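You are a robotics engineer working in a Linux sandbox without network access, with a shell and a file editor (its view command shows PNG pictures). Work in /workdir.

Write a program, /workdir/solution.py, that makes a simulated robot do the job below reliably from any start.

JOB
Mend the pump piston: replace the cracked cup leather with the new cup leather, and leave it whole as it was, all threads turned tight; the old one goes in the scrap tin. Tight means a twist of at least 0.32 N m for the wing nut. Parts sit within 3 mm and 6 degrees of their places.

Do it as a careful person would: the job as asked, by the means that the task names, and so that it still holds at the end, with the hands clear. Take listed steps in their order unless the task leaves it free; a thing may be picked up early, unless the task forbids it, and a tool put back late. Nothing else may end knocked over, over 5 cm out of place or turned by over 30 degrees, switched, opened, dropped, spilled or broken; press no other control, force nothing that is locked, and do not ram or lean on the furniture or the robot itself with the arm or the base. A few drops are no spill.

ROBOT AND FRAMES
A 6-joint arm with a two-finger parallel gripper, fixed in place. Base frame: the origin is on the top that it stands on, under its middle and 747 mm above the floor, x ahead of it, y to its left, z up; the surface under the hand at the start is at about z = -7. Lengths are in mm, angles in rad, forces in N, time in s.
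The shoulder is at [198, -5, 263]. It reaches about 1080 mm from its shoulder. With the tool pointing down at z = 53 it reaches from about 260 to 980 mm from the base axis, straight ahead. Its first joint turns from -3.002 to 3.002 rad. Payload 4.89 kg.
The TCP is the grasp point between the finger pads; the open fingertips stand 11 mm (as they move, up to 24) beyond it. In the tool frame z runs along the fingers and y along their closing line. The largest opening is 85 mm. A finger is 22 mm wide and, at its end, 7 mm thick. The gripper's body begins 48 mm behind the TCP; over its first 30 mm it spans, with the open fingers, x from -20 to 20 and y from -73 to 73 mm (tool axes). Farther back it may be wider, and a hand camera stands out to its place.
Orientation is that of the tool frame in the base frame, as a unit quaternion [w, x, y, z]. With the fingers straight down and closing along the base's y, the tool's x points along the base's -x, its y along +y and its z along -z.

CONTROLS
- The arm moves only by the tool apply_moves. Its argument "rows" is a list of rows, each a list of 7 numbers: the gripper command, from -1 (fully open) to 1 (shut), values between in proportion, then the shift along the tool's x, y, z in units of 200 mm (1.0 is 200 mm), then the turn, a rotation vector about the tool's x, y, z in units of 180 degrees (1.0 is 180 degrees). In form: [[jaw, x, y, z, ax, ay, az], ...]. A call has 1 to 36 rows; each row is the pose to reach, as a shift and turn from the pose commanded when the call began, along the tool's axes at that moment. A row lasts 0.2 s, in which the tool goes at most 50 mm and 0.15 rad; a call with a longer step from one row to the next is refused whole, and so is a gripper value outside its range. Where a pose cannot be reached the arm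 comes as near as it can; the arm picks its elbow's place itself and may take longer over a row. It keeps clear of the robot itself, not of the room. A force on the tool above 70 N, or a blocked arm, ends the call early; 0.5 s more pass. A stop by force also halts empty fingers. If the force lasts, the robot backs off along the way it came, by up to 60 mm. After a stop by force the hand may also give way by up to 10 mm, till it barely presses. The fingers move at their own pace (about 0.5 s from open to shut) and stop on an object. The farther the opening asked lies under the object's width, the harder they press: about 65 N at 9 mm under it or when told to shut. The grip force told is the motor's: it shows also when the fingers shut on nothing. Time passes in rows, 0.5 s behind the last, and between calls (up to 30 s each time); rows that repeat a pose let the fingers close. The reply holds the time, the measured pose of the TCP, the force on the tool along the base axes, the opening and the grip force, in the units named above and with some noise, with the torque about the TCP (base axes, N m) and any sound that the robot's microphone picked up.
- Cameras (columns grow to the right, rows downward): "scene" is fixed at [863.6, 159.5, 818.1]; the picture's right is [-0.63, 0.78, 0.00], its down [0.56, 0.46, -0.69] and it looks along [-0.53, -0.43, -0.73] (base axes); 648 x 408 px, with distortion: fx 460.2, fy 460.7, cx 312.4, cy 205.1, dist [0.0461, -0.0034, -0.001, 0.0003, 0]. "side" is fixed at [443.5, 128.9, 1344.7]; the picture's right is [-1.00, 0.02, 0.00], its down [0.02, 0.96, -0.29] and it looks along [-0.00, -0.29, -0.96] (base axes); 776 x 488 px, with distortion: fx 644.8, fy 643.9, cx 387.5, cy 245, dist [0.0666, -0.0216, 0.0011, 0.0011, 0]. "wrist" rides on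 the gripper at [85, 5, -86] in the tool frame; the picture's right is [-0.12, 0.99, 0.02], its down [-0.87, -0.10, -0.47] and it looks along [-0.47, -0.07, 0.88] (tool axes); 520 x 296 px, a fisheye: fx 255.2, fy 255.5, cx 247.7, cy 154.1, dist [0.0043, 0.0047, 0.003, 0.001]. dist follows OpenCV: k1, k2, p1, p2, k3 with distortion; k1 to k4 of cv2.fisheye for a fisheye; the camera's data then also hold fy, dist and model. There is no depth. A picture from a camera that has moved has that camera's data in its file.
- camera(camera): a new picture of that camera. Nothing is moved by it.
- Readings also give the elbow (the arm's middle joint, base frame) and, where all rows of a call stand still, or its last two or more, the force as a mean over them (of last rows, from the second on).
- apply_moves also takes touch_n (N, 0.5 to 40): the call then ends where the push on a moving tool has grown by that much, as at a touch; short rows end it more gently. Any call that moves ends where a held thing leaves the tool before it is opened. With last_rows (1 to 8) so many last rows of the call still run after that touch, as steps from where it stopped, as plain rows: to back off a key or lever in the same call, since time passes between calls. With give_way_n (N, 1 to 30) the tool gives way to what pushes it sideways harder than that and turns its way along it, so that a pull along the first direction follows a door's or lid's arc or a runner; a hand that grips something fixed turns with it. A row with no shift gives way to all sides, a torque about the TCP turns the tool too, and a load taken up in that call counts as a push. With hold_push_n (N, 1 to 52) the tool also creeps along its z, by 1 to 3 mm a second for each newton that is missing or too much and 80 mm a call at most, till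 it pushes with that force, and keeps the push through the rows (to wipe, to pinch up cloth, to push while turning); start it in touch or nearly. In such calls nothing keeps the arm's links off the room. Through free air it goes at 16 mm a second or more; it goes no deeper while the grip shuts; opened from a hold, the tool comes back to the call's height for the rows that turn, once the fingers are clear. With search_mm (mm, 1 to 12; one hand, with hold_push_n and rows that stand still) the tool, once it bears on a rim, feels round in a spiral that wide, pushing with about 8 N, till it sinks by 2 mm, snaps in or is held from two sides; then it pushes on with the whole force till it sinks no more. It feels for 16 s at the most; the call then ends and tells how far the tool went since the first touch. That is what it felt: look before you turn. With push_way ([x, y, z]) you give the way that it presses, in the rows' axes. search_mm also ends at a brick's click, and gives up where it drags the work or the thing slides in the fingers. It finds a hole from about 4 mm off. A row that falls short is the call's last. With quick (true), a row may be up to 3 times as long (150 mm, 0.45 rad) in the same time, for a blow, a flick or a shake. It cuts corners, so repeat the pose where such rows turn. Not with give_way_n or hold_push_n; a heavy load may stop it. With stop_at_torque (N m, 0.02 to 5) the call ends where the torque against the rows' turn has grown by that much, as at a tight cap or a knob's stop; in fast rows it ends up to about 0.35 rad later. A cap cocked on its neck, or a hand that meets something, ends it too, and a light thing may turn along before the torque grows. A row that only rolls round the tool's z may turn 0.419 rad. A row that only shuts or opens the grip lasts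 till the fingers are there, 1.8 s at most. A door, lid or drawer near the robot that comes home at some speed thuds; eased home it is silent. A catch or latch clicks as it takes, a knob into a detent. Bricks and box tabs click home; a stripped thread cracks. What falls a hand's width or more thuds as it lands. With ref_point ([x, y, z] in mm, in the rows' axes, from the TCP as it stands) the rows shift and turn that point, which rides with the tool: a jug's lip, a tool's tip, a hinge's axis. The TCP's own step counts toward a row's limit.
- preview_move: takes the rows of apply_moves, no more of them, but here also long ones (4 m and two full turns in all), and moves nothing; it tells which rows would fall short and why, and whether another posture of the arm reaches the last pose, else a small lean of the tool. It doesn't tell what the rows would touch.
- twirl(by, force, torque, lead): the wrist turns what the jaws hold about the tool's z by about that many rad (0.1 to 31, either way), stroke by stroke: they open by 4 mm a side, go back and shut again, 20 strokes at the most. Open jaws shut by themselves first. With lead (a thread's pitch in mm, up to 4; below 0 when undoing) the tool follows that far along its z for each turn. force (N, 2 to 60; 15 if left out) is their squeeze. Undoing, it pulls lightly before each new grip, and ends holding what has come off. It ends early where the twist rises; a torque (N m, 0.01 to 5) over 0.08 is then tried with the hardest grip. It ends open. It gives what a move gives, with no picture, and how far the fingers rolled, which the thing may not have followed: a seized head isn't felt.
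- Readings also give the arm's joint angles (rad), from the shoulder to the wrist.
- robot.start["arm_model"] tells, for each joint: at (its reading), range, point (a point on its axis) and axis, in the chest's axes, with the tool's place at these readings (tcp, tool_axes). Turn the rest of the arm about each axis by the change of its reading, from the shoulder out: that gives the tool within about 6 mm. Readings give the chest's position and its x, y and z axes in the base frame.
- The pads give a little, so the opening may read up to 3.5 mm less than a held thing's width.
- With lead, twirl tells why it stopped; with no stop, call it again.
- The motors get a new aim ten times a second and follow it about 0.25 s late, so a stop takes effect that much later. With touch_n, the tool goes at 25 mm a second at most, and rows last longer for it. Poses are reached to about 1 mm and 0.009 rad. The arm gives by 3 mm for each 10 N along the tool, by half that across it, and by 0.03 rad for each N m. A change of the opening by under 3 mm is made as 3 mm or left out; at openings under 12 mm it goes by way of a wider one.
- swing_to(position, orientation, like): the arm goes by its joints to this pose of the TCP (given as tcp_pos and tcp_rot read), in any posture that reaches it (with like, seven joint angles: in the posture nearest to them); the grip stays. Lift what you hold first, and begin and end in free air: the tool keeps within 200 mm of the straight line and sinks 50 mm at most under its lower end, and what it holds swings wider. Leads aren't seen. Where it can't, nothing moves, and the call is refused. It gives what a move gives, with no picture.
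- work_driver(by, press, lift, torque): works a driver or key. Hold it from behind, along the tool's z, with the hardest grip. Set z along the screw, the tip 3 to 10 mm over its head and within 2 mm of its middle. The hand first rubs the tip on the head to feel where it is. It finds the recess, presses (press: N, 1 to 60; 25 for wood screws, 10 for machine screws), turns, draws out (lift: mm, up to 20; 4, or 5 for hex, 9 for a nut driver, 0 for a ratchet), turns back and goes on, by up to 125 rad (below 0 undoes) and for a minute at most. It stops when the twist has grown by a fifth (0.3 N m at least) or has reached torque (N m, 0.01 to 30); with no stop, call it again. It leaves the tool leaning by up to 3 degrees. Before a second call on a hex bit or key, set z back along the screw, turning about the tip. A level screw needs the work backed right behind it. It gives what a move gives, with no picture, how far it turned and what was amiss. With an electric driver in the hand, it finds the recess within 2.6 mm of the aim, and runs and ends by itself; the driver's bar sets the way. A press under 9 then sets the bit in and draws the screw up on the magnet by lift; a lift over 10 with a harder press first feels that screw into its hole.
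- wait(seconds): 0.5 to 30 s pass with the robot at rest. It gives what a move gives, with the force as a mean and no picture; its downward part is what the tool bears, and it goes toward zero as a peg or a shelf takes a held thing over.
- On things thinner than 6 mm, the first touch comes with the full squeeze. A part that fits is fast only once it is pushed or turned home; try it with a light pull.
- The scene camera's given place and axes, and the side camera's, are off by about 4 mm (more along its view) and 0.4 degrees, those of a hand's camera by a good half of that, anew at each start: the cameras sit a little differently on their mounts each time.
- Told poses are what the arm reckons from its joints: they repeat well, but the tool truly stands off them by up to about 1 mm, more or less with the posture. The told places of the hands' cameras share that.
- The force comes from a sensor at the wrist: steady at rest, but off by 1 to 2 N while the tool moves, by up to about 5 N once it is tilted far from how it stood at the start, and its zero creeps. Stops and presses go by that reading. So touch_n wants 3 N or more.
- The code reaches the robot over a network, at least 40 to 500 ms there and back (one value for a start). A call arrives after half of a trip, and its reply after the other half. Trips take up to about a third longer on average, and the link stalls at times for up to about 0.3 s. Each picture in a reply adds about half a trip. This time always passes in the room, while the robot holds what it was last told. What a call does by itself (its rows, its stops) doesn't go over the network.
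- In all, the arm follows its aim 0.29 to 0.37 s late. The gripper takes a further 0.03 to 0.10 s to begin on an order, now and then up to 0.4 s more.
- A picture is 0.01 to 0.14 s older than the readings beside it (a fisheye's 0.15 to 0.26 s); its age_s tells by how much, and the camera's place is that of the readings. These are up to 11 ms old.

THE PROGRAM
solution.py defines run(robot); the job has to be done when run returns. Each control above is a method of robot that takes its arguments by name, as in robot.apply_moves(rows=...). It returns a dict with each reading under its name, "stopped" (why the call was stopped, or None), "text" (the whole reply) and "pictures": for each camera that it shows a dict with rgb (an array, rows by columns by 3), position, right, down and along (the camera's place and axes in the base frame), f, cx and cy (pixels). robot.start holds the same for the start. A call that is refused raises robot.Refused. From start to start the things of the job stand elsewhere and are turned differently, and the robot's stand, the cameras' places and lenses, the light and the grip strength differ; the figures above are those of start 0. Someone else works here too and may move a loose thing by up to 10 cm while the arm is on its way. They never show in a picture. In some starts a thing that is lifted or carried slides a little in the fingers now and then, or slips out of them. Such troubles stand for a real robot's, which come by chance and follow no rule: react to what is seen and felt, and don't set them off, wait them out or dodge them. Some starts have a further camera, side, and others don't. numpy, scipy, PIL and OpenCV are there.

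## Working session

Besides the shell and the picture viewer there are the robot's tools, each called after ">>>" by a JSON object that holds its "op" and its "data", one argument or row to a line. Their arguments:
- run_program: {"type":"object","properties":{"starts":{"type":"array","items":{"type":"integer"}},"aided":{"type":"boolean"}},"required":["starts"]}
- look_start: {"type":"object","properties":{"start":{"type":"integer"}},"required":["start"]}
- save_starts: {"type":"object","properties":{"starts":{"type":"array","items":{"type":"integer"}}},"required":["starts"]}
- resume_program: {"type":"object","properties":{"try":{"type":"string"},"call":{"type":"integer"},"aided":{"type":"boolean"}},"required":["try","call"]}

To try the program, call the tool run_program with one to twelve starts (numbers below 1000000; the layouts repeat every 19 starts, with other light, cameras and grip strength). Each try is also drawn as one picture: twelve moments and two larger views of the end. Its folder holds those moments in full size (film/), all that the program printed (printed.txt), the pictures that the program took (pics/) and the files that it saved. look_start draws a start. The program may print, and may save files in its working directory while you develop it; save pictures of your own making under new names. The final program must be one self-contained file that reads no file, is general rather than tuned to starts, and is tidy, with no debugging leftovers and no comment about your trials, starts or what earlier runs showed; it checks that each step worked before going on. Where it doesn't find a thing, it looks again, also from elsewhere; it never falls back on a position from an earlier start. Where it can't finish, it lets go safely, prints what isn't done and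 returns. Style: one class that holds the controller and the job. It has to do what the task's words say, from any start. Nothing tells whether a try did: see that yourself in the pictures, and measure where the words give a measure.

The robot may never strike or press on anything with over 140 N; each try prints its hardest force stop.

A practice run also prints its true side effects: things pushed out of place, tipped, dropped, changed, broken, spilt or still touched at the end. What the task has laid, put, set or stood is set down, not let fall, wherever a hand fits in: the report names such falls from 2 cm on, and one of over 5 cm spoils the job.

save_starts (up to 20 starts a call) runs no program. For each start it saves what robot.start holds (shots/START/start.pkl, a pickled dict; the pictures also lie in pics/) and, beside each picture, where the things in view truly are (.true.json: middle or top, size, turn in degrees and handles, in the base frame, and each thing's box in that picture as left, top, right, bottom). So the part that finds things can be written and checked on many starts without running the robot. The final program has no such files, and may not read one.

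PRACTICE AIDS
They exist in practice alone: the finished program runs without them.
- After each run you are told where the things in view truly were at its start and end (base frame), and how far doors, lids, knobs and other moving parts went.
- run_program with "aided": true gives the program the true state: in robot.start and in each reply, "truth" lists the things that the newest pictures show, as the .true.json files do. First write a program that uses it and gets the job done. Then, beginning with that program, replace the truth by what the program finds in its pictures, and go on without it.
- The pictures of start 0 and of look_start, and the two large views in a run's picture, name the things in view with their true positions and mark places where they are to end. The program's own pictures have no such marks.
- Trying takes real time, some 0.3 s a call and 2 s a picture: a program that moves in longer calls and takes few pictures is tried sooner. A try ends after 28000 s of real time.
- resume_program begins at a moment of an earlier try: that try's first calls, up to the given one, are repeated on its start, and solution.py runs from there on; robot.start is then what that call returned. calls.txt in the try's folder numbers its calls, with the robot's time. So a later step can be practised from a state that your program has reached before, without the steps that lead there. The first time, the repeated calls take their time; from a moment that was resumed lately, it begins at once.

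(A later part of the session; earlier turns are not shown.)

```bash
cd /workdir; sed -n 268,596p dev/job.py
```

```text
        x, y, _ = np.moveaxis(abs((top.cells - self.jig.p) @ self.jig.R), -1, 0)
        wood, grey = np.median(top.warmth[around]), np.median(top.warmth[(abs(x - 58) < 8) & (y < 40)]) + .1
        self.colours = Bag(wood=wood, grey=grey, worn=wood - .14)
        self.tin = self.tin_in(self.survey, self.jig.p, 430)
        log('tin', self.tin)
        low = (distance(top, self.jig.p) < 100) | (distance(top, self.tin.p) < 105)
        light = top.light * (top.light < np.log(225))
        paper = np.median(top.warmth[light >= np.percentile(light, 95)])
        tall = np.uint8((top.warmth < np.clip(paper + .07, .4 * wood + .6 * grey, wood - .08)) & top.seen & ~low)
        _, labels, sizes, _ = cv2.connectedComponentsWithStats(cv2.morphologyEx(tall, cv2.MORPH_OPEN, disk(3)))
        free = cv2.morphologyEx(np.uint8((labels == 0) | (sizes[labels, 4] < 500)), cv2.MORPH_OPEN, disk(33))
        labels = cv2.connectedComponents(free)[1]
        bench = np.uint8(labels == labels[len(labels) // 2, len(labels) // 2])
        before, beyond = (cv2.distanceTransform(side, cv2.DIST_L2, 5) for side in (bench, 1 - bench))
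        top.clearance = (before - beyond) * top.step
        self.room = top

    def take_stock(self, _):
        self.find_jig()
        self.measure_jig()
        self.map_bench()
        places = self.likely_places('new leather', self.survey, *small_things(self.survey, self.jig.p + 15 * UP, 460))
        self.lying['new leather'] = pose(places[0])

    def track_jig(self, views, names):
        """The jig's pose with these parts on its rod, looked for farther off if it has left its place."""
        shape, slack = jig_shape(names), [3, 3, 0, 0, 0, .1, 0]
        turns = [pose(self.jig.p, rot(a * UP) @ self.jig.R, self.jig.s) for a in np.arange(-16, 16) * np.pi / 32]
        jig = fit(views, shape, scan(views, shape, turns[14:19], 8, 1.5, 1)[0], slack, reaches=(3, 2, 1.5, 1.5))
        if match(views, shape[:1], jig)[0] < .35:
            rough = scan(views, shape[:1], turns, 130, 6., 3)
            jig = max([jig] + [fit(views, shape, at, slack) for at in scan(views, shape, rough, 8, 1.5, 3)],
                      key=lambda at: at.score)
        return jig

    def see_jig(self, name):
        """Looks at the jig from two sides with the hand empty, and notes whether a part is the top one on the rod."""
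        below = [other for other in self.stack if other != name]
        for height in (55, 55, 200, 55):
            self.travel(self.over_rod(self.level(ROD_TOP) + height, self.best_yaw(self.jig.p)), width=85.)
            views = self.look_round(2, np.pi)
            jig = self.track_jig(views, below)
            if name == NUT:
                part = self.nut_in(views, jig)
                there = part.score > .33
            else:
                part = self.track_jig(views, below + [name])
                there = evidence(views, jig_shape(below + [name]), part) > evidence(views, jig_shape(below), jig)
                jig = part if there else jig
            log('see jig', name, there, jig, part.score, evidence(views, jig_shape(below + [name]), jig), evidence(views, jig_shape(below), jig), jig.p - self.jig.p)
            if jig.score > .3:
                settled = np.linalg.norm(jig.p - self.jig.p) < 10 and height < 100
                self.jig, self.stack = jig, below + [name] * bool(there)
                if self.stack == ['old leather']:
                    self.colours.worn = warmth_at(views, place(jig, (PARTS['old leather'].seat + 6) * UP))
                if settled:
                    return part
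        raise RuntimeError('the jig is not to be seen')

    def part_in(self, views, name, centre, radius, tumbled=False):
        """The best fit of a part that lies near a point of the bench."""
        shape, askew = part_shape(name), PARTS[name].soft or tumbled
        poses = [at for z in ((0, 5, 10) if askew else (0,))
                 for at in rest_poses(name, np.array([*centre[:2], self.jig.p[2] + z]), self.jig.s, tumbled)]
        rough = scan(views, shape, scan(views, shape, poses, radius, 2.5, 8), 3, 1., 5)
        slack = [3, 3, 3, .1, .1, .1, 0] if askew else [3, 3, 1, 0, 0, .2, 0]
        fits = [fit(views, shape, at, slack) for at in rough]
        return max(fits, key=lambda at: at.score + firmness(views, shape, at))

    def likely_places(self, name, views, top, merit):
        """Those peaks of a map of the bench where a part may lie, the likeliest first."""
        merit = merit * (self.clearance(top.cells.reshape(-1, 3)).reshape(merit.shape) > -10)
        merit *= (abs(distance(top, np.zeros(2)) - 600) < 340) & (distance(top, self.jig.p) > 35)
        found = []
        for index in peaks(top, merit, 22, 35):
            if merit[index] > .15 * merit.max():
                spot = np.array([*top.cells[index][:2], self.jig.p[2]])
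                poses = [at for z in (0, 9) for at in rest_poses(name, spot + z * UP, self.jig.s, name in self.fallen)
                         if not .01 < tilt(at) < 1]
                found += scan(views, part_shape(name), poses, 25, 2.5, 1)
        spots = [middle(name, at) for at in sorted(found, key=lambda at: -at.score)]
        spots = [spot for i, spot in enumerate(spots) if all(np.linalg.norm(spot - other) > 40 for other in spots[:i])]
        taken = [at.p for other, at in self.lying.items() if other != name]
        return sorted(spots, key=lambda spot: any(np.linalg.norm((spot - other)[:2]) < 25 for other in taken))

    def see_part(self, name, spot, tumbled=False):
        """Looks at a place from close by; gives the part's pose, or None if it is not there."""
        part = PARTS[name]
        rivals = [other for other in ('new leather', 'spreader', 'valve cage') if PARTS[other].radius != part.radius]
        for _ in range(3):
            crowded = np.linalg.norm((spot - self.jig.p)[:2]) < 160 or self.clearance(spot)[0] < 60
            height = self.level(ROD_TOP) + 45 if crowded else self.jig.p[2] + 95
            self.travel(stop_at(*spot[:2], height, self.best_yaw(spot)), width=85.)
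            views = self.look_round(2, .75 * np.pi)
            at = self.part_in(views, name, spot, 30, tumbled)
            shift, spot = np.linalg.norm((middle(name, at) - spot)[:2]), middle(name, at)
            worn = warmth_at(views, spot) < self.colours.worn + .12
            log('see part', name, at, firmness(views, part_shape(name), at), worn, [self.part_in(views, other, spot, 20).score for other in rivals])
            if (firmness(views, part_shape(name), at) < .3 or part.soft and worn != (name == 'old leather')
                    or any(self.part_in(views, other, spot, 20).score > at.score for other in rivals)):
                break
            if shift < 20:
                return at
        return None

    def sightings(self, name):
        """Looks where a part was last seen, then where the bench has changed, then at any small thing."""
        if name in self.lying:
            yield self.see_part(name, self.lying[name].p)
        views, centre = [], self.jig.p + 12 * UP
        for old in self.survey:
            self.travel(old.stop, width=85.)
            views.append(self.look())
        for spot in self.likely_places(name, views, *changes(self.survey, views, centre, 500))[:4]:
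            yield self.see_part(name, spot, name in self.fallen)
        for spot in self.likely_places(name, views, *small_things(views, centre, 480))[:3]:
            yield self.see_part(name, spot)

    def find_part(self, name):
        for at in self.sightings(name):
            if at:
                self.lying[name] = at
                return at
        raise RuntimeError(f'the {name} was not found')

    def see_tin(self):
        """Looks at the tin from right over it, and over the whole bench if it is not where it was."""
        for _ in range(5):
            self.travel(stop_at(*self.tin.p[:2], 300., self.tin_yaw()))
            tin = self.tin_in([self.see_held() if self.held else self.look()], self.tin.p, 130)
            log('tin', tin)
            settled = tin.score > .5 and np.linalg.norm((tin.p - self.tin.p)[:2]) < 20
            self.tin = tin if tin.score > .5 else self.tin_in(self.look_down_on(self.jig.p, 400), self.jig.p, 430)
            if settled:
                return
        raise RuntimeError('the scrap tin was not found')

    def tin_yaw(self):
        return self.best_yaw(self.tin.p, heading(self.tin.R[:, 1]), np.pi)

    def free_place(self):
        """A bare patch of the bench near the jig, with room for the hand."""
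        top = self.room
        from_jig = distance(top, self.jig.p)
        around = top.seen & (abs(from_jig - 180) < 80) & (top.clearance > 20)
        odd = np.sqrt(sum(((cv2.medianBlur(np.float32(v), 5) - np.median(v[around])) / spread) ** 2
                          for v, spread in ((top.red, .05), (top.yellow, .08), (top.light, .25))))
        odd = cv2.dilate(np.where(top.seen, np.minimum(odd, 3), 1.5), disk(25))
        cost = (100 * np.clip(odd - .7, 0, None) + .5 * from_jig + 5 * np.clip(175 - from_jig, 0, None)
                + np.clip(230 - top.clearance, 0, None) ** 2 / 200
                + 3 * np.clip(abs(distance(top, np.zeros(2)) - 570) - 200, 0, None)
                + 5000 * np.clip(abs(bearing(top.cells.T).T) - SWING_LIMIT, 0, None))
        for point, gap in [(self.tin.p, 150)] + [(p, 95) for p in self.blocked + [at.p for at in self.lying.values()]]:
            cost += 10 * np.clip(gap - distance(top, point), 0, None)
        spots = [(cost[index], np.array([*top.cells[index][:2], self.jig.p[2]])) for index in peaks(top, -cost, 8, 40)]
        return min(spots, key=lambda item: 10 * item[0] + self.crowding(self.best_stop(item[1])))[1]

    # ------------------------------------------------------------ holding

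    def span(self, name):
        return 2 * PARTS[name].radius * self.jig.s

    def grips(self, name, at):
        """The ways to take a part as it lies, each with its stop and the effort of standing the part up after it."""
        part, tip = PARTS[name], reach_of_tips(self.span(name) - 2)
        floor = part_points(name, at)[:, 2].min() + 1.5

        def round_about(point, yaw):
            for lean in (LEANS[0], 0., -LEANS[0]):
                x, y, z = point - (tip - 10) * tool_pose(stop_at(0, 0, 0, yaw, lean)).R[:, 2]
                yield stop_at(x, y, max(z, floor + tip * np.cos(lean) + 11 * abs(np.sin(lean))), yaw, lean)

        if name == NUT:
            yaws = self.yaws(at.p, heading(at.R[:, 0]) + np.pi / 2, np.pi)
        elif np.sin(tilt(at)) > .09:
            yaws = self.yaws(at.p, heading(at.R[:, 2]), np.pi)
        else:
            yaws = self.yaws(at.p, self.aim[3], np.pi / 6)
        if tilt(at) < .09:
            at = pose(at.p, rot(heading(at.R[:, 0]) * UP), at.s)
        for yaw in yaws:
            tipped = np.arctan2(at.R[:, 2] @ [np.cos(yaw), np.sin(yaw), 0], at.R[2, 2])
            tipped -= 2 * np.pi * (tipped > 2.8)
            if abs(tipped) < -LEANS[0]:
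                stop = stop_at(*(at.p + (part.tips + tip) * at.R[:, 2]), yaw, tipped * (abs(tipped) > .03))
                yield Bag(at=at, stop=stop, effort=0.)
            for stop in round_about(place(at, part.waist * UP), yaw):
                turn = stop[4] - tipped
                if abs(turn) > .2:
                    yield Bag(at=at, stop=stop, effort=2.5 + .5 * abs(turn) + 6 * abs(turn - np.clip(turn, *LEANS)))
        if name in TUBES and abs(at.R[2, 2]) < .3:
            for yaw in self.yaws(at.p, heading(at.R[:, 2]) + np.pi / 2, np.pi):
                yield from (Bag(at=at, stop=stop, effort=4.3) for stop in round_about(middle(name, at) + 6 * UP, yaw))

    def best_grip(self, name, at):
        ways = list(self.grips(name, at))
        if PARTS[name].either_way:
            ways += self.grips(name, turned_over(name, at))
        way = min(ways, key=lambda way: self.awkwardness(way.stop) + 1000 * way.effort)
        if self.crowding(way.stop) > 25000:
            raise RuntimeError(f'there is no room for the hand at the {name}')
        return way

    def grip(self, name, at, goal):
        """Comes down round a part along the fingers' line and closes on it, across its axis or on its end faces."""
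        axes = tool_pose(goal).R
        span = PARTS[name].height * self.jig.s if abs(axes[:, 1] @ at.R[:, 2]) > .7 else self.span(name)
        rear = ((goal[:3] - part_points(name, at)) @ axes[:, 2]).max() + reach_of_tips(span)
        self.travel(goal - (rear + 4) * stop_at(*axes[:, 2]), width=span + 18)
        if self.go(goal, pace=2 * CREEP, touch_n=8, rest=1) and np.linalg.norm((self.aim - goal)[:3]) > 3:
            raise RuntimeError(f'the fingers met something over the {name}')
        self.go(span - PARTS[name].squeeze, rest=2)
        local = relative(self.tool(), at)
        local.p[1] -= middle(name, local)[1]
        if PARTS[name].soft:
            local.p[1], local.R = 0., rot([0, np.arctan2(local.R[0, 2], local.R[2, 2]), 0])
            local.s = self.jig.s * np.array([1, self.reading['gripper_width'] / span, 1])
        self.held = Bag(name=name, at=local, taken=local, span=span)
        self.lying.pop(name, None)
        log('closed', name, local)
        self.check_grip()

    def grip_on_rod(self, name, at, yaw):
        self.travel(self.over_rod(self.aim[2], yaw))
        self.go(rest=2)
        zero = self.push()
        self.grip(name, at, self.over_rod(at.p[2] + PARTS[name].tips + reach_of_tips(self.span(name) - 2), yaw))
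        self.held.zero = zero

    def gripping(self):
        part = PARTS[self.held.name]
        if self.reading['finger_force'] <= 3:
            self.go(rest=3)
        under = self.held.span - self.reading['gripper_width']
        return -4 < under < part.squeeze - 1.2 and self.reading['finger_force'] > 3

    def check_grip(self):
        if not self.gripping():
            raise RuntimeError(f'the {self.held.name} is not in the fingers')

    def see_held(self):
        """Measures how the part sits in the fingers; gives the picture with the part masked out."""
        self.check_grip()
        view, tool, shape = self.look(), self.tool(), part_shape(self.held.name)
        taken = compose(tool, self.held.taken)
        slack = [1.5, .3, 1, .01, .03, .03 * (self.held.name == NUT), 0]
        at = fit([view], shape, compose(tool, self.held.at), slack, tool.R, reaches=(3, 2, 1.5, 1.5))
        sunk = [pose(taken.p - 8 * UP, rot(a * tool.R[:, 1]) @ taken.R, taken.s) for a in np.linspace(-.6, .6, 13)]
        for guess in scan([view], shape, sunk, 11, 1., 2, tool.R[:, [0, 2, 1]]):
            slid = fit([view], shape, guess, slack, tool.R, reaches=(3, 2, 1.5, 1.5))
            if slid.score > max(at.score + .08, .4) and slid.p[2] < taken.p[2] + 2.5:
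                log('SLID', at.score, slid.score)
                at = slid
        log('held', self.held.name, relative(tool, at), at.score, relative(tool, at).p - self.held.at.p)
        self.held.at = relative(tool, at)
        mask_hull(view, part_points(self.held.name, at))
        return view

    def righting(self):
        """The lean of the hand that sets the held part upright, or as nearly so as the hand can lean."""
        axis = self.held.at.R[:, 2]
        lean = (np.arctan2(axis[0], -axis[2]) + 2) % (2 * np.pi) - 2
        return np.clip(lean, *LEANS) if abs(lean) > .03 and abs(axis[1]) < .7 else 0.

    def carrying(self, foot, yaw):
        """The stop at which the held part, set upright, has its foot at a point."""
        name = self.held.name
        stop = stop_at(0, 0, 0, yaw, self.righting())
        at = compose(tool_pose(stop), self.held.at)
        stop[:3] = foot - [*at.p[:2], part_points(name, at)[:, 2].min()]
        return stop

    def release(self, extra=14.):
        at = compose(self.tool(), self.held.at)
        self.go(self.held.span + extra, rest=1)
        self.held = None
        return at

    def set_down(self, spot, yaw, doubt=3.5, extra=14.):
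        """Lowers the held part till it stands, and lets go unless that is higher over the spot than is in doubt."""
        name = self.held.name
        self.travel(self.carrying(spot + 45 * UP, yaw))
        self.see_held()
        goal = self.carrying(spot, yaw)
        room = place(tool_pose(goal), HAND)[:, 2].min() - spot[2] - 4
        doubt += 8 * abs(goal[4])
        self.go(moved(goal, 35), pace=6)
        touched = self.feel_down(goal, doubt + 2.5, room, 4)
        log('set down', name, touched, self.aim[2] - goal[2], room, goal[4])
        if self.aim[2] - goal[2] > doubt if touched else room > 10:
            self.rise(goal[2] + 50)
            return False
        self.lying[name] = self.release(extra)
        self.rise(spot[2] + 90)
        return True

    def park(self):
        """Stands the held part on a free place of the bench."""
        for doubt in (3.5, 7., 12., 18.):
            spot = self.free_place()
            self.blocked.append(spot)
            if self.set_down(spot, self.best_yaw(spot, lean=self.righting()), doubt):
                self.blocked.pop()
                return
        raise RuntimeError(f'there is no free place for the {self.held.name}')

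    def pick_up(self, name):
        """Takes a part up from the bench; one that has fallen over or lies awkwardly is stood on a free place first."""
        for _ in range(5):
            way = self.best_grip(name, self.find_part(name))
            log('grip', name, way.stop, way.effort, self.crowding(way.stop))
            self.grip(name, way.at, way.stop)
            self.go(self.aim - 45 * stop_at(*self.told.R[:, 2]), pace=GENTLE)
            self.check_grip()
            if not way.effort:
                return
            self.fallen.add(name)
            self.park()
        raise RuntimeError(f'the {name} could not be stood up')

    # ------------------------------------------------------------ the rod

    def clear_rod(self):
        """Draws the held part up off the rod."""
        foot = compose(self.tool(), self.held.at).p[2]
        if self.go(moved(self.aim, max(0., self.level(ROD_TOP) + 14 - foot)), touch_n=11):
            raise RuntimeError(f'the {self.held.name} binds on the rod')
        self.check_grip()
        self.stack.remove(self.held.name)
```

```bash
cd /workdir; cat dev/vis.py
```

```text
"""Mend the pump piston: strip the rod, swap the cup leather, build it up again and tighten the wing nut.

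Lengths are in mm, angles in rad, forces in N.  Things are found by laying models of them over the edges in the
hand camera's pictures; heights, seats and the nut's twist are felt.
"""
from functools import lru_cache
from types import SimpleNamespace as Bag

import cv2
import numpy as np
from scipy.spatial import ConvexHull
from scipy.spatial.transform import Rotation

UP = np.array([0., 0., 1.])
ROD_TOP = 160.
PITCH = 1.5
HUB_TOP = 13.8  # over the wing nut's foot
TIGHT, TWIST = .42, .65  # N m: the least that is taken for tight (.32 and a margin), and what the nut is given
HOLD_DOWN = 55.  # the push on the nut that keeps the loose jig from turning with it
GIVE, SWAY = .43, .1  # mm that the arm yields for each newton of a downward push: upward, and away from its base
BRISK, GENTLE, CREEP = 36., 14., 1.  # mm a row: with the hand empty, carrying a part, and about to touch
ROLL_LIMIT = 2.75  # of the wrist's last joint
SWING_LIMIT = 1.72  # of the first joint near the bench; beyond it the upper arm meets the robot's stand
LEANS = -.5, 1.3  # how far the hand can lean near the bench, camera down and camera up
LEAFLET_SLOPE = .4  # how far the standing leaflets lean back for each mm of height
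# Sizes at scale 1.  seat: height of the part's foot over the bench when it is on the rod; tips: height of the
# fingertips over its foot in the grip; waist: height of the middle of its widest stretch; squeeze: how far the
# opening asked lies under its width; either_way: whether it may end upside down.
PARTS = {
    'old leather': Bag(seat=89., radius=28., height=16., tips=5., waist=9., squeeze=11., soft=True, either_way=True),
    'new leather': Bag(seat=89., radius=28., height=16., tips=5., waist=9., squeeze=11., soft=True, either_way=False),
    'spreader': Bag(seat=92.5, radius=23.5, height=25., tips=15., waist=17., squeeze=10., soft=False, either_way=True),
    'valve cage': Bag(seat=118.5, radius=19., height=30., tips=7., waist=18., squeeze=10., soft=False, either_way=True),
    'wing nut': Bag(seat=148.5, radius=24., height=26., tips=8., waist=20., squeeze=12., soft=False, either_way=False),
}
NUT, TUBES = 'wing nut', ('spreader', 'valve cage')
JOINTS = {'spreader': 105., 'old leather': 89.}  # the old leather's rim and foot, where it may cling to its neighbours
# Points on the outside of the fingers, the gripper's body, its camera and the wrist, in the tool's frame.
HAND = np.array([(i * x, j * y, z) for i in (-1, 1) for j in (-1, 1) for x, y, z in (
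    (11, 42, 5), (16, 60, -25), (20, 73, -48), (20, 25, -48), (38, 15, -85), (42, 25, -150), (45, 45, -230),
    (60, 60, -330))] + [(x, y, -80) for x in (70, 112) for y in (-25, 30)], float)


# ---------------------------------------------------------------- poses

def rot(vector):
    return Rotation.from_rotvec(vector).as_matrix()


def pose(p, R=np.eye(3), s=1.):
    """A frame at p with the axes R, for a model of scale s."""
    return Bag(p=np.array(p, float), R=R, s=s)


def compose(frame, local):
    return pose(frame.p + frame.R @ local.p, frame.R @ local.R, local.s)


def relative(frame, other):
    return pose((other.p - frame.p) @ frame.R, frame.R.T @ other.R, other.s)


def place(at, points):
    return at.p + at.s * np.asarray(points) @ at.R.T


def heading(vector):
    return np.arctan2(vector[1], vector[0])


def tilt(at):
    return np.arccos(np.clip(at.R[2, 2], -1, 1))


def stop_at(x, y, z, yaw=0., lean=0., cant=0.):
    """A stop on the tool's way.  From fingers straight down, it leans about the closing line and cants across it."""
    return np.array([x, y, z, yaw, lean, cant], float)


def tool_pose(stop):
    return pose(stop[:3], rot(stop[3] * UP) @ rot([0, np.pi + stop[4], 0]) @ rot([stop[5], 0, 0]))


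def moved(stop, up=0., turn=0.):
    return stop + stop_at(0, 0, up, turn)


def upright(stop):
    return stop_at(*stop[:4])


def bearing(point):
    """The angle of the arm's first joint with the tool upright over a point."""
    x, y = point[0] - 60, point[1]
    return np.arctan2(y, x) - np.arcsin(133.3 / np.maximum(np.hypot(x, y), 133.3))


def wrist_underside(stop):
    """Points under the joint that lies crosswise between the wrist and the forearm."""
    tool = tool_pose(stop)
    wrist = place(tool, -242 * UP)
    left = rot(bearing(wrist) * UP)[:, 1]
    back = np.cross(left, tool.R[:, 2])
    return wrist + 100 * back / np.linalg.norm(back) - 45 * UP + np.outer(np.linspace(-170, 30, 5), left)


def headroom(point):
    """How high the tool can go over a point: close by on the left, the upper arm would lean back into the stand."""
    return max(100., 1.67 * (np.hypot(*point[:2]) - 240)) if bearing(point) > .45 else np.inf


def screwed(stop, turn):
    """The stop after a turn that follows the rod's thread."""
    return moved(stop, turn * PITCH / (2 * np.pi), turn)


def pressed(stop, force):
    """What to aim at so that the tool stays at a stop and pushes down with a force."""
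    return stop - force * stop_at(SWAY * np.cos(bearing(stop)), SWAY * np.sin(bearing(stop)), GIVE)


def stalls(twists):
    """Whether a strong twist has stayed level over the last steps of a turn, as it does when the jig turns along."""
    return len(twists) > 4 and min(twists[-5:]) > .25 and abs(sum(twists[-2:]) - sum(twists[-5:-3])) < .1


def reach_of_tips(width):
    """How far the fingertips stand beyond the TCP at an opening."""
    return np.sqrt(57.1 ** 2 - (width / 2 - 4.9) ** 2) - 32.3


# ---------------------------------------------------------------- models

def ring(bore, radius, low, high, lit=(0, 0), taper=0.):
    """An upright tube.  Each row of its edges holds a point, the edge's direction and its lighter side (0: either).

    lit tells whether the top face is known to be lighter than what lies inside it, and than what lies outside it.
    taper is how much both radii shrink for each mm down from the top.
    """
    def at_height(r, z):
        return r - taper * (high - z)

    def edge(r, a, z, way, side=0):
        return (at_height(r, z) * np.cos(a), at_height(r, z) * np.sin(a), z, *way, side)

    def holds(q):
        r, z = np.hypot(q[..., 0], q[..., 1]), q[..., 2]
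        return (r > at_height(bore, z) + .1) & (r < at_height(radius, z) - .1) & (z > low + .1) & (z < high - .1)

    def flanks(eye):
        spread = np.arccos(min(1., radius / np.hypot(*eye[:2])))
        return [edge(radius, heading(eye) + way * spread, z, UP)
                for way in (-1, 1) for z in np.arange(low + 2, high - 1, 3.) if spread]

    edges = [edge(r, a, z, (-np.sin(a), np.cos(a), 0), side * (z == high))
             for r, side in ((bore, lit[0]), (radius, -lit[1])) if r
             for a in np.linspace(0, 2 * np.pi, int(14 + 1.5 * r), endpoint=False) for z in (low, high)]
    return Bag(edges=np.array(edges), holds=holds, flanks=flanks)


def prism(face, sweep):
    """A convex face swept along a vector, in the same form as a ring."""
    near = np.array(face, float)
    far = near + sweep
    edges = []
    for a, b in [*zip(near, np.roll(near, 1, 0)), *zip(far, np.roll(far, 1, 0)), *zip(near, far)]:
        length = np.linalg.norm(b - a)
        edges += [(*p, *(b - a) / length, 0) for p in np.linspace(a, b, int(1.5 * np.sqrt(length)) + 2)[1:-1]]
    planes = np.unique(ConvexHull(np.vstack([near, far])).equations.round(6), axis=0)
    return Bag(edges=np.array(edges), holds=lambda q: (q @ planes[:, :3].T + planes[:, 3] < -.1).all(-1),
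               flanks=lambda eye: [])


def slab(length, width, low, high):
    return prism([(i * length / 2, j * width / 2, low) for i, j in ((1, 1), (-1, 1), (-1, -1), (1, -1))],
                 (high - low) * UP)


@lru_cache(None)
def part_shape(name, z=0.):
    """A part of the piston with its foot at height z."""
    if name == NUT:
        wing = (8, 0), (24, 14.5), (24, 26), (17, 26), (8, 13)
        return [ring(5.4, 10.4, z, z + 13.4),
                *(prism([(side * x, -3, z + h) for x, h in wing], (0, 6, 0)) for side in (-1, 1))]
    part = PARTS[name]
    if part.soft:
        return [ring(5.5, 25.8, z, z + 4), ring(25.8, part.radius, z, z + 16.3, [name == 'new leather'] * 2, .09)]
    bore, height = (5.4, 25.) if name == 'spreader' else (6.6, 30.)
    return [ring(bore, part.radius, z, z + height, (1, 0))]


def part_points(name, at):
    return place(at, np.vstack([solid.edges[:, :3] for solid in part_shape(name)]))


def middle(name, at):
    return place(at, PARTS[name].height / 2 * UP)


def turned_over(name, at):
    """The pose of a part that fills the same room the other way up."""
    return pose(place(at, PARTS[name].height * UP), at.R @ rot([np.pi, 0, 0]), at.s)


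def jig_shape(names=()):
    """The jig with its rod and piston plate, and these parts on the rod."""
    shape = [slab(149, 98.5, 0, 12), slab(48, 39, 12, 57), ring(0, 24, 79, 89), ring(0, 4.5, 89, ROD_TOP)]
    return shape + [solid for name in names for solid in part_shape(name, PARTS[name].seat)]


def hidden(shape, points, eye):
    """Which points the shape hides from the eye, all in the shape's frame."""
    rays = eye - points
    rays /= np.linalg.norm(rays, axis=1, keepdims=True)
    along = points[:, None] + rays[:, None] * np.r_[.6, 1.2, 2:30:1.5, 30:170:4.][:, None]
    return np.any([solid.holds(along).any(1) for solid in shape], axis=0)


def outline(view, shape, at):
    """The edges of a shape that the camera sees, in the shape's frame."""
    eye = (view.pos - at.p) @ at.R / at.s
    edges = np.vstack([solid.edges for solid in shape] + [edge for solid in shape for edge in solid.flanks(eye)])
    return edges[~hidden(shape, edges[:, :3], eye)]


# ---------------------------------------------------------------- pictures

def make_view(picture):
    return Bag(rgb=picture['rgb'].astype(np.float32), pos=np.array(picture['position'], float),
               axes=np.array([picture['right'], picture['down'], picture['along']], float),
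               f=np.array([picture['f'], picture.get('fy', picture['f'])]), c=np.array([picture['cx'], picture['cy']]),
               dist=np.array(picture.get('dist', np.zeros(5))), fisheye=picture.get('model') == 'fisheye',
               clear=np.ones(picture['rgb'].shape[:2], np.float32), slopes={})


def remount(view, change):
    """The view with its camera shifted and turned on the hand."""
    shift, turn = view.tool.R @ change[:3], rot(view.tool.R @ change[3:])
    return Bag(**{**vars(view), 'pos': view.pos + shift, 'axes': view.axes @ turn.T})


def project(view, points):
    x, y, z = np.moveaxis((points - view.pos) @ view.axes.T, -1, 0)
    if view.fisheye:
        r = np.hypot(x, y) + 1e-9
        angle = np.arctan2(r, z)
        gain = angle * np.polyval([*view.dist[3::-1], 1], np.minimum(angle ** 2, 2.5)) / r
        return np.stack([x * gain, y * gain], -1) * view.f + view.c
    k1, k2, p1, p2, k3 = view.dist
    x, y = x / np.maximum(z, 1e-3), y / np.maximum(z, 1e-3)
    r2 = np.minimum(x * x + y * y, 1.2)
    gain = np.polyval([k3, k2, k1, 1], r2)
    return np.stack([x * gain + 2 * p1 * x * y + p2 * (r2 + 2 * x * x),
                     y * gain + 2 * p2 * x * y + p1 * (r2 + 2 * y * y)], -1) * view.f + view.c


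def sample(image, pixels):
    return cv2.remap(image, np.clip(pixels, -9, 9999).astype(np.float32), None, cv2.INTER_LINEAR)


def slopes(view, blur):
    """Colour gradients along columns and rows, in units of the picture's own grain."""
    if blur not in view.slopes:
        colours = view.rgb @ np.float32([[.58, .58, .58], [1.1, -1.1, 0], [.6, .6, -1.2]]).T
        smooth = cv2.GaussianBlur(colours, (0, 0), blur)
        gx, gy = cv2.Scharr(smooth, -1, 1, 0), cv2.Scharr(smooth, -1, 0, 1)
        grain = np.sqrt(np.percentile((gx ** 2 + gy ** 2).sum(-1), 40))
        view.slopes[blur] = gx / grain, gy / grain
    return view.slopes[blur]


def edge_pixels(view, edges, at, shifts=0.):
    """Where edge points lie in the picture, and the normals of the edges there."""
    points = place(at, edges[:, :3]) + shifts
    pixels = project(view, points)
    along = project(view, points + .3 * edges[:, 3:6] @ at.R.T) - pixels
    return pixels, along[..., ::-1] * [-1, 1] / (np.linalg.norm(along, axis=-1, keepdims=True) + 1e-9)


def edge_power(view, pixels, normals, sides, blur):
    """The squared gradient across the edges, and how well (-1 to 1) the picture bears these edges out."""
    gx, gy = (sample(g, pixels) for g in slopes(view, blur))
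    rise = gx * normals[..., :1] + gy * normals[..., 1:]
    across, total = (rise ** 2).sum(-1), (gx ** 2 + gy ** 2).sum(-1)
    return across, (2 * across - total) / (total + 8) * sample(view.clear, pixels) * (rise[..., 0] * sides >= 0)


def match(views, shape, at, shifts=np.zeros((1, 3)), blur=.7, most=400):
    """How well the shape agrees with the pictures at each shift from a pose."""
    total, weight = 0., 0.
    for view in views:
        edges = outline(view, shape, at)
        edges = edges[np.unique(np.linspace(0, len(edges) - 1, most).astype(int))]
        pixels, normals = edge_pixels(view, edges, at, shifts[:, None])
        total += edge_power(view, pixels, normals, edges[:, 6], blur)[1].mean(1)
        weight += sample(view.clear, pixels).mean(1)
    return total / np.maximum(weight, .6)


def evidence(views, shape, at):
    """Grows with each edge of the shape that the pictures show, and falls with each that they lack."""
    return sum((match([view], shape, at)[0] - .2) * len(outline(view, shape, at)) for view in views)


def firmness(views, shape, at):
    """The agreement of those edges whose direction fares worst; straight seams and rims alone earn nothing."""
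    worst = []
    for view in views:
        edges = outline(view, shape, at)
        pixels, normals = edge_pixels(view, edges, at, np.zeros((1, 1, 3)))
        agree = edge_power(view, pixels, normals, edges[:, 6], .7)[1][0]
        shares = np.cos(heading(normals[0].T) - np.arange(6)[:, None] * np.pi / 6) ** 4
        worst.append((shares @ agree / np.maximum(shares @ sample(view.clear, pixels)[0], 3.)).min())
    return np.mean(worst)


def grid(radius, step):
    a = np.arange(-(radius // step), radius // step + 1) * step
    shifts = np.stack(np.meshgrid(a, a, [0.]), -1).reshape(-1, 3)
    return shifts[np.linalg.norm(shifts, axis=1) <= radius]


def nearest_edges(view, shape, at, reach):
    """The shape's edge points, each with the picture's edge next to it, its normal and a weight."""
    edges = outline(view, shape, at)
    pixels, normals = edge_pixels(view, edges, at)
    steps = np.arange(-reach - 1, reach + 1.1, .5)
    lines = pixels[:, None] + steps[:, None] * normals[:, None]
    power, agree = edge_power(view, lines, normals[:, None], edges[:, 6:], .7)
    power = cv2.blur(np.sqrt(power), (3, 1))
    before, here, after = power[:, :-2], power[:, 1:-1], power[:, 2:]
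    merit = ((here > before) & (here >= after)) * agree[:, 1:-1].clip(0) * np.exp(-(steps[1:-1] / reach) ** 2)
    best = np.arange(len(edges)), merit.argmax(1)
    bend = np.maximum(2 * here - before - after, 1e-6)
    offset = steps[1:-1][best[1]] + .25 * ((after - before) / bend)[best].clip(-1, 1)
    return edges[:, :3], pixels + offset[:, None] * normals, normals, merit[best]


def fit(views, shape, start, slack, frame=np.eye(3), mount_slack=(0,) * 6, reaches=(4, 3, 2, 1.5, 1.5)):
    """Draws a shape onto the edges in the pictures.

    slack tells how far the pose may be off: shifts and turns about the frame's axes, then the scale.  mount_slack
    tells the same of the camera on the hand.  The result is a pose with its score and the change of the mount.
    """
    slack = np.r_[slack, mount_slack]
    free = np.diag(slack)[slack > 0]

    def state(x):
        d = x @ free
        return (pose(start.p + frame @ d[:3], rot(frame @ d[3:6]) @ start.R, start.s + d[6]),
                [remount(view, d[7:]) for view in views])

    def misses(x):
        at, seen = state(x)
        return np.concatenate([((project(view, place(at, points)) - goals) * normals).sum(1)
                               for view, (points, goals, normals, _) in zip(seen, edges)])

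    x = np.zeros(len(free))
    for reach in reaches:
        found, seen = state(x)
        edges = [nearest_edges(view, shape, found, reach) for view in seen]
        merit, miss = np.concatenate([edge[3] for edge in edges]), misses(x)
        slope = np.stack([misses(x + .01 * unit) - miss for unit in np.eye(len(x))], 1) / .01
        step = np.zeros(len(x))
        for _ in range(5):
            weighted = slope.T * merit / (1 + (2 * (miss + slope @ step) / reach) ** 2) ** 2
            step = -np.linalg.solve(weighted @ slope + np.eye(len(x)), weighted @ miss + x)
        x += step
    found, seen = state(x)
    found.score, found.mount = match(seen, shape, found)[0], (x @ free)[7:]
    return found


def mask_hull(view, corners, margin=3):
    hull = cv2.convexHull(np.clip(project(view, corners), -2000, 2000).astype(np.int32))
    cv2.fillConvexPoly(view.clear, hull, 0)
    cv2.polylines(view.clear, [hull], True, 0, 2 * margin)


def hand_view(picture, tool, width, mount):
    """A picture of the hand's camera, with the fingers masked out."""
    view = make_view(picture)
    view.tool = tool
    view = remount(view, mount)
    tip, half = reach_of_tips(width), width / 2
    fingers = [(11, [(half, tip), (half + 8, tip), (half + 13, tip - 40), (half, tip - 40)]),
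               (16, [(half + 2, tip - 38), (half + 22, tip - 38), (half + 36, tip - 60), (75, -60), (8, -60)])]
    for depth, section in fingers:
        for side in (-1, 1):
            mask_hull(view, place(tool, [(x, side * y, z) for x in (-depth, depth) for y, z in section]), 2)
    mask_hull(view, place(tool, [(x, y, -46) for x in (-22, 22) for y in (-40, 40)]))
    if view.fisheye:
        rows, columns = np.indices(view.clear.shape)
        view.clear[np.hypot(columns - view.c[0], rows - view.c[1]) > .5 * view.clear.shape[1]] = 0
    return view


# ---------------------------------------------------------------- the bench from above

def top_view(views, centre, radius, step):
    """The pictures laid flat on the level plane through a point, as logarithms of colour ratios and of brightness."""
    a = np.arange(-radius, radius + 1., step)
    cells = np.stack(np.meshgrid(a, a, [0.]), -1)[:, :, 0] + centre
    rgb, count = 0., 0.
    for view in views:
        pixels = project(view, cells)
        seen = sample(view.clear, pixels) > .99
        rgb, count = rgb + sample(cv2.blur(view.rgb, (3, 3)), pixels) * seen[..., None], count + seen
    r, g, b = np.moveaxis(np.log(rgb / np.maximum(count, 1)[..., None] + 6), -1, 0)
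    return Bag(cells=cells, step=step, seen=count > 0, red=r - g, yellow=g - b, light=(r + g + b) / 3,
               warmth=r - g + .4 * (g - b))


def distance(top, point):
    return np.linalg.norm(top.cells[..., :2] - point[:2], axis=-1)


def disk(size):
    return cv2.getStructuringElement(cv2.MORPH_ELLIPSE, (size, size))


def peaks(top, values, count, apart):
    """The indices of the highest values that lie so far apart."""
    values, found = values.copy(), []
    for _ in range(count):
        found.append(np.unravel_index(values.argmax(), values.shape))
        values[distance(top, top.cells[found[-1]]) < apart] = -np.inf
    return found


PATCH_YAWS = np.arange(0, np.pi, np.pi / 18)


def patch_scores(top, inside, outside, length, width):
    """For each yaw and cell, how much it looks like the middle of a rectangle of one colour on another."""
    a = np.arange(-(120 // top.step), 120 // top.step + 1) * top.step
    x, y = np.meshgrid(a, a)

    def mean(values, band):
        kernel = np.float32(band / band.sum())
        return (cv2.filter2D(np.float32(values * top.seen), -1, kernel, borderType=cv2.BORDER_CONSTANT)
                / np.maximum(cv2.filter2D(np.float32(top.seen), -1, kernel, borderType=cv2.BORDER_CONSTANT), .5))

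    scores = []
    for yaw in PATCH_YAWS:
        out = np.maximum(abs(x * np.cos(yaw) + y * np.sin(yaw)) - length / 2,
                         abs(y * np.cos(yaw) - x * np.sin(yaw)) - width / 2)
        scores.append(mean(inside, (out > -30) & (out < -2)) * mean(outside, (out > 2) & (out < 24)) ** 2)
    return np.array(scores)


def best_patches(top, scores, count):
    return [Bag(p=top.cells[i], R=rot(PATCH_YAWS[scores[:, i[0], i[1]].argmax()] * UP), score=scores.max(0)[i])
            for i in peaks(top, scores.max(0), count, 120)]


def green_plates(groups, centre, radius, step, count):
    """The likeliest places of the jig's green plate on the wooden bench, from groups of pictures."""
    scores = 0.
    for views in groups:
        top = top_view(views, centre, radius, step)
        white = top.seen & (top.light >= np.percentile(top.light[top.seen], 85))
        red, yellow = top.red - .7 * np.median(top.red[white]), top.yellow - .5 * np.median(top.yellow[white])
        green = np.clip((-.05 - red) / .2, 0, 1) * np.clip((yellow + .12) / .1, 0, 1)
        wood = np.clip((red + .06) / .1, 0, 1) * np.clip((red + yellow) / .1, 0, 1)
        scores += patch_scores(top, green, wood, 146, 98) ** 2
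    return best_patches(top, scores * (abs(distance(top, np.zeros(2)) - 575) < 325), count)


def warmth_at(views, point):
    top = top_view(views, point, 20, 2.)
    return np.median(top.warmth[abs(distance(top, point) - 13) < 5])


def rest_poses(name, bench, scale, tumbled):
    """The ways in which a part can lie with its middle over a point of the bench."""
    part = PARTS[name]
    if name == NUT:
        ways = [(0, 0, 12, np.pi)] + [(np.pi / 2, .31, 16, 2 * np.pi), (np.pi / 2, -.31, 16, 2 * np.pi),
                                      (2.1, 0, 16, 2 * np.pi), (np.pi, 0, 12, np.pi)] * tumbled
    elif part.soft:
        ways = [(0, 0, 1, 0), (.26, 0, 8, 2 * np.pi)] + [(1.48, 0, 16, 2 * np.pi), (np.pi, 0, 1, 0)] * tumbled
    else:
        ways = [(0, 0, 1, 0)] + [(np.pi / 2, 0, 10, np.pi)] * tumbled
    poses = []
    for tipped, rolled, count, span in ways:
        for yaw in np.linspace(0, span, count, endpoint=False):
            at = pose(bench, rot(yaw * UP) @ rot([tipped, 0, 0]) @ rot(rolled * UP), scale)
            at.p += bench - [*middle(name, at)[:2], part_points(name, at)[:, 2].min()]
            poses.append(at)
    return poses


def scan(views, shape, poses, radius, step, count, plane=np.eye(3)):
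    """The best few of these poses, each shifted in a plane to where it agrees most with the pictures."""
    shifts, found = grid(radius, step) @ plane.T, []
    nearest = min(np.linalg.norm(view.pos - poses[0].p) for view in views)
    blur = float(np.clip(round(.6 * step * views[0].f[0] / nearest * 2) / 2, .7, 2))
    for at in poses:
        scores = match(views, shape, at, shifts, blur, 100)
        found.append(Bag(**vars(pose(at.p + shifts[scores.argmax()], at.R, at.s)), score=scores.max()))
    return sorted(found, key=lambda at: -at.score)[:count]


def small_things(views, centre, radius):
    """Places on a level plane where edges run all ways, as they do round a small part and not in the wood's grain."""
    total, weight = 0., 0.
    for view in views:
        top = top_view([view], centre, radius, 2.5)
        inner = cv2.erode(np.float32(top.seen), np.ones((5, 5)))
        colours = cv2.GaussianBlur(np.float32(np.dstack([top.light, 3 * top.red, 2 * top.yellow])), (0, 0), .8)
        gx, gy = cv2.Sobel(colours, -1, 1, 0), cv2.Sobel(colours, -1, 0, 1)
        xx, xy, yy = (gx * gx).sum(-1), (gx * gy).sum(-1), (gy * gy).sum(-1)
        xx, xy, yy = (cv2.GaussianBlur(v * inner / (xx + yy + .25), (0, 0), 6) for v in (xx, xy, yy))
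        total, weight = total + xx + yy - np.hypot(xx - yy, 2 * xy), weight + cv2.GaussianBlur(inner, (0, 0), 6)
    return top, total / np.maximum(weight, .6)


def changes(before, after, centre, radius):
    """How much each place on a level plane differs between two sets of pictures that were taken from the same poses."""
    gaps = []
    for old, new in zip(before, after):
        was, top = (top_view([view], centre, radius, 2.5) for view in (old, new))
        gap = np.dstack([top.light - was.light, 3 * (top.red - was.red), 2 * (top.yellow - was.yellow)])
        gap = np.minimum(np.linalg.norm(gap - np.median(gap[top.seen], axis=0), axis=-1) - .08, .4).clip(0)
        gaps.append(np.where(top.seen & was.seen, cv2.GaussianBlur(gap * top.seen * was.seen, (0, 0), 4), np.inf))
    return top, np.nan_to_num(np.min(gaps, axis=0), posinf=0.)
```

```bash
cd /workdir; ls runs | tail -8; ls runs/071*129* | head -40; cat dev/x15.py; cat dev/ev.sh; cat dev/tr.sh; cat dev/mk.sh; cat dev/res.py
```

```text
067_start127
068_start1023
069_start124
070_start124
071_start128
071_start129
071_start130
071_start131
calls.txt
film
film.png
log.pkl
pics
printed.txt
solution.py
state_0.pkl
state_114.pkl
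state_132.pkl
state_172.pkl
state_18.pkl
state_219.pkl
state_238.pkl
state_277.pkl
state_299.pkl
state_333.pkl
state_34.pkl
state_371.pkl
state_418.pkl
state_463.pkl
state_483.pkl
state_560.pkl
state_606.pkl
state_624.pkl
state_627.pkl
state_647.pkl
state_672.pkl
state_693.pkl
state_720.pkl
state_744.pkl
state_748.pkl
state_79.pkl
state_89.pkl
trace.txt
def _toss(job, name, rng):
    for _ in range(200):
        a, r = rng.uniform(0, 6.3), rng.uniform(90, 260)
        p = job.jig.p + r * np.array([np.cos(a), np.sin(a), 0])
        lean = rng.uniform(.6, 1.3)
        stop = job.best_stop(p, rng.uniform(0, 3), np.pi / 2, lean)
        stop[2] = job.jig.p[2] + rng.uniform(70, 130)
        if job.clearance(p)[0] > 50 and job.crowding(stop) < 300 and 380 < np.hypot(*p[:2]) < 680 and abs(bearing(p)) < 1.6 and job.room.cells is not None and headroom(p) > 220:
            break
    else:
        job.park(); return
    job.travel(stop)
    job.go(85., rest=4)
    job.let_go()
    job.robot.wait(seconds=3)
def _dev(job):
    rng = np.random.default_rng(int(abs(job.reading['tcp_pos'][0] * 1000 + job.reading['pictures']['scene']['position'][0])))
    steps = [(job.take_stock, None), (job.loosen, NUT)] + [(job.take_off, n) for n in (NUT, 'valve cage', 'spreader', 'old leather')]
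    for s in steps:
        log('STEP', s[1])
        t = job.attempt(*s)
        if t: log('DROP failed', t); return
    for name, n in (('new leather', 2), ('spreader', 2), ('valve cage', 3), (NUT, 2)):
        t = job.attempt(job.pick_up, name)
        for _ in range(n):
            if t: break
            try: _toss(job, name, rng)
            except RuntimeError as e: log('DROP toss error', str(e)); job.let_go()
            job.robot.camera(camera='scene')
            log('STEP', 'x'); n0 = _S.n; was = _t(name); q = np.array(_S.truth[_N.get(name, name)]['centre'])
            t = job.attempt(job.pick_up, name)
            log('DROP', was[:3], was[len(name):], 'c%d j%d t%d' % (job.clearance(q)[0], np.linalg.norm((q - job.jig.p)[:2]), np.linalg.norm((q - job.tin.p)[:2])), '%d+%d' % (n0, _S.n - n0), t or 'ok')
        job.attempt(lambda _: job.let_go(), None)
        if t: job.lost = True
    if not hasattr(job, 'lost'): job.run(6)
# usage: ev.sh runprefix [pattern]
for d in /workdir/runs/$1*; do echo "== $(basename $d)"; grep -E "^#[0-9]+ (${2:-TROUBLE|SLID|stays|tight|DROP})|Traceback|Error|^cpu" $d/trace.txt | sed -e 's/ s0\.9[0-9]*//g' -e 's/ s1\.0[0-9]*//g' -e 's/stopped in row [0-9]*: //' | cut -c1-${W:-130}; cat $d/printed.txt | grep -i stopped; done
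# usage: tr.sh run from to [all]
awk -v a=$2 -v b=$3 -v all=$4 '{n=$1; sub("#","",n); if (n+0>=a && n+0<=b && (all!="" || $0 ~ /^#/)) print}' /workdir/runs/*$1/trace.txt | sed -e 's/; the commanded pose is now[a-z ]*//' -e 's/stopped in row \([0-9]*\): the force on the tool changed by/touch\1/' -e 's/ s0\.9[0-9]*//' -e 's/ s1\.0[0-9]*//' | cut -c1-${W:-150}
cd /workdir; cat dev/vis.py dev/job.py dev/wrap.py $@ > solution.py; python3 -c "import solution"
def _load(job, run):
    import glob, re
    p = np.array(job.reading['tcp_pos'])
    st = pickle.load(open('/workdir/runs/%s.pkl' % run, 'rb'))
    for v in st['survey']:
        v.rgb = v.rgb.astype(np.float32); v.clear = v.clear.astype(np.float32)
    return st
def _pick(job, runs):
    sts = [_load(job, r) for r in runs]
    st = min(sts, key=lambda s: np.linalg.norm(s['jig'].p[:2] - np.array(job.reading['tcp_pos'][:2])))
    for k, v in st.items():
        if k not in ('aim', 'told', 'width'): setattr(job, k, v)
def _row(job, tag=''):
    n, j, c = _S.truth['wing nut'], _S.truth['piston jig'], _S.truth['valve cage']
    r = job.reading
    print(tag, 'y%.1f z%.1f F%.0f T%.2f w%.1f g%.0f | nut %s jig %s cage %s' % (np.degrees(heading(job.tool().R[:, 1])) - 90, r['tcp_pos'][2], job.push(), job.twist(), r['gripper_width'], r['finger_force'], n['yaw'], j['yaw'], c['yaw']))
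```

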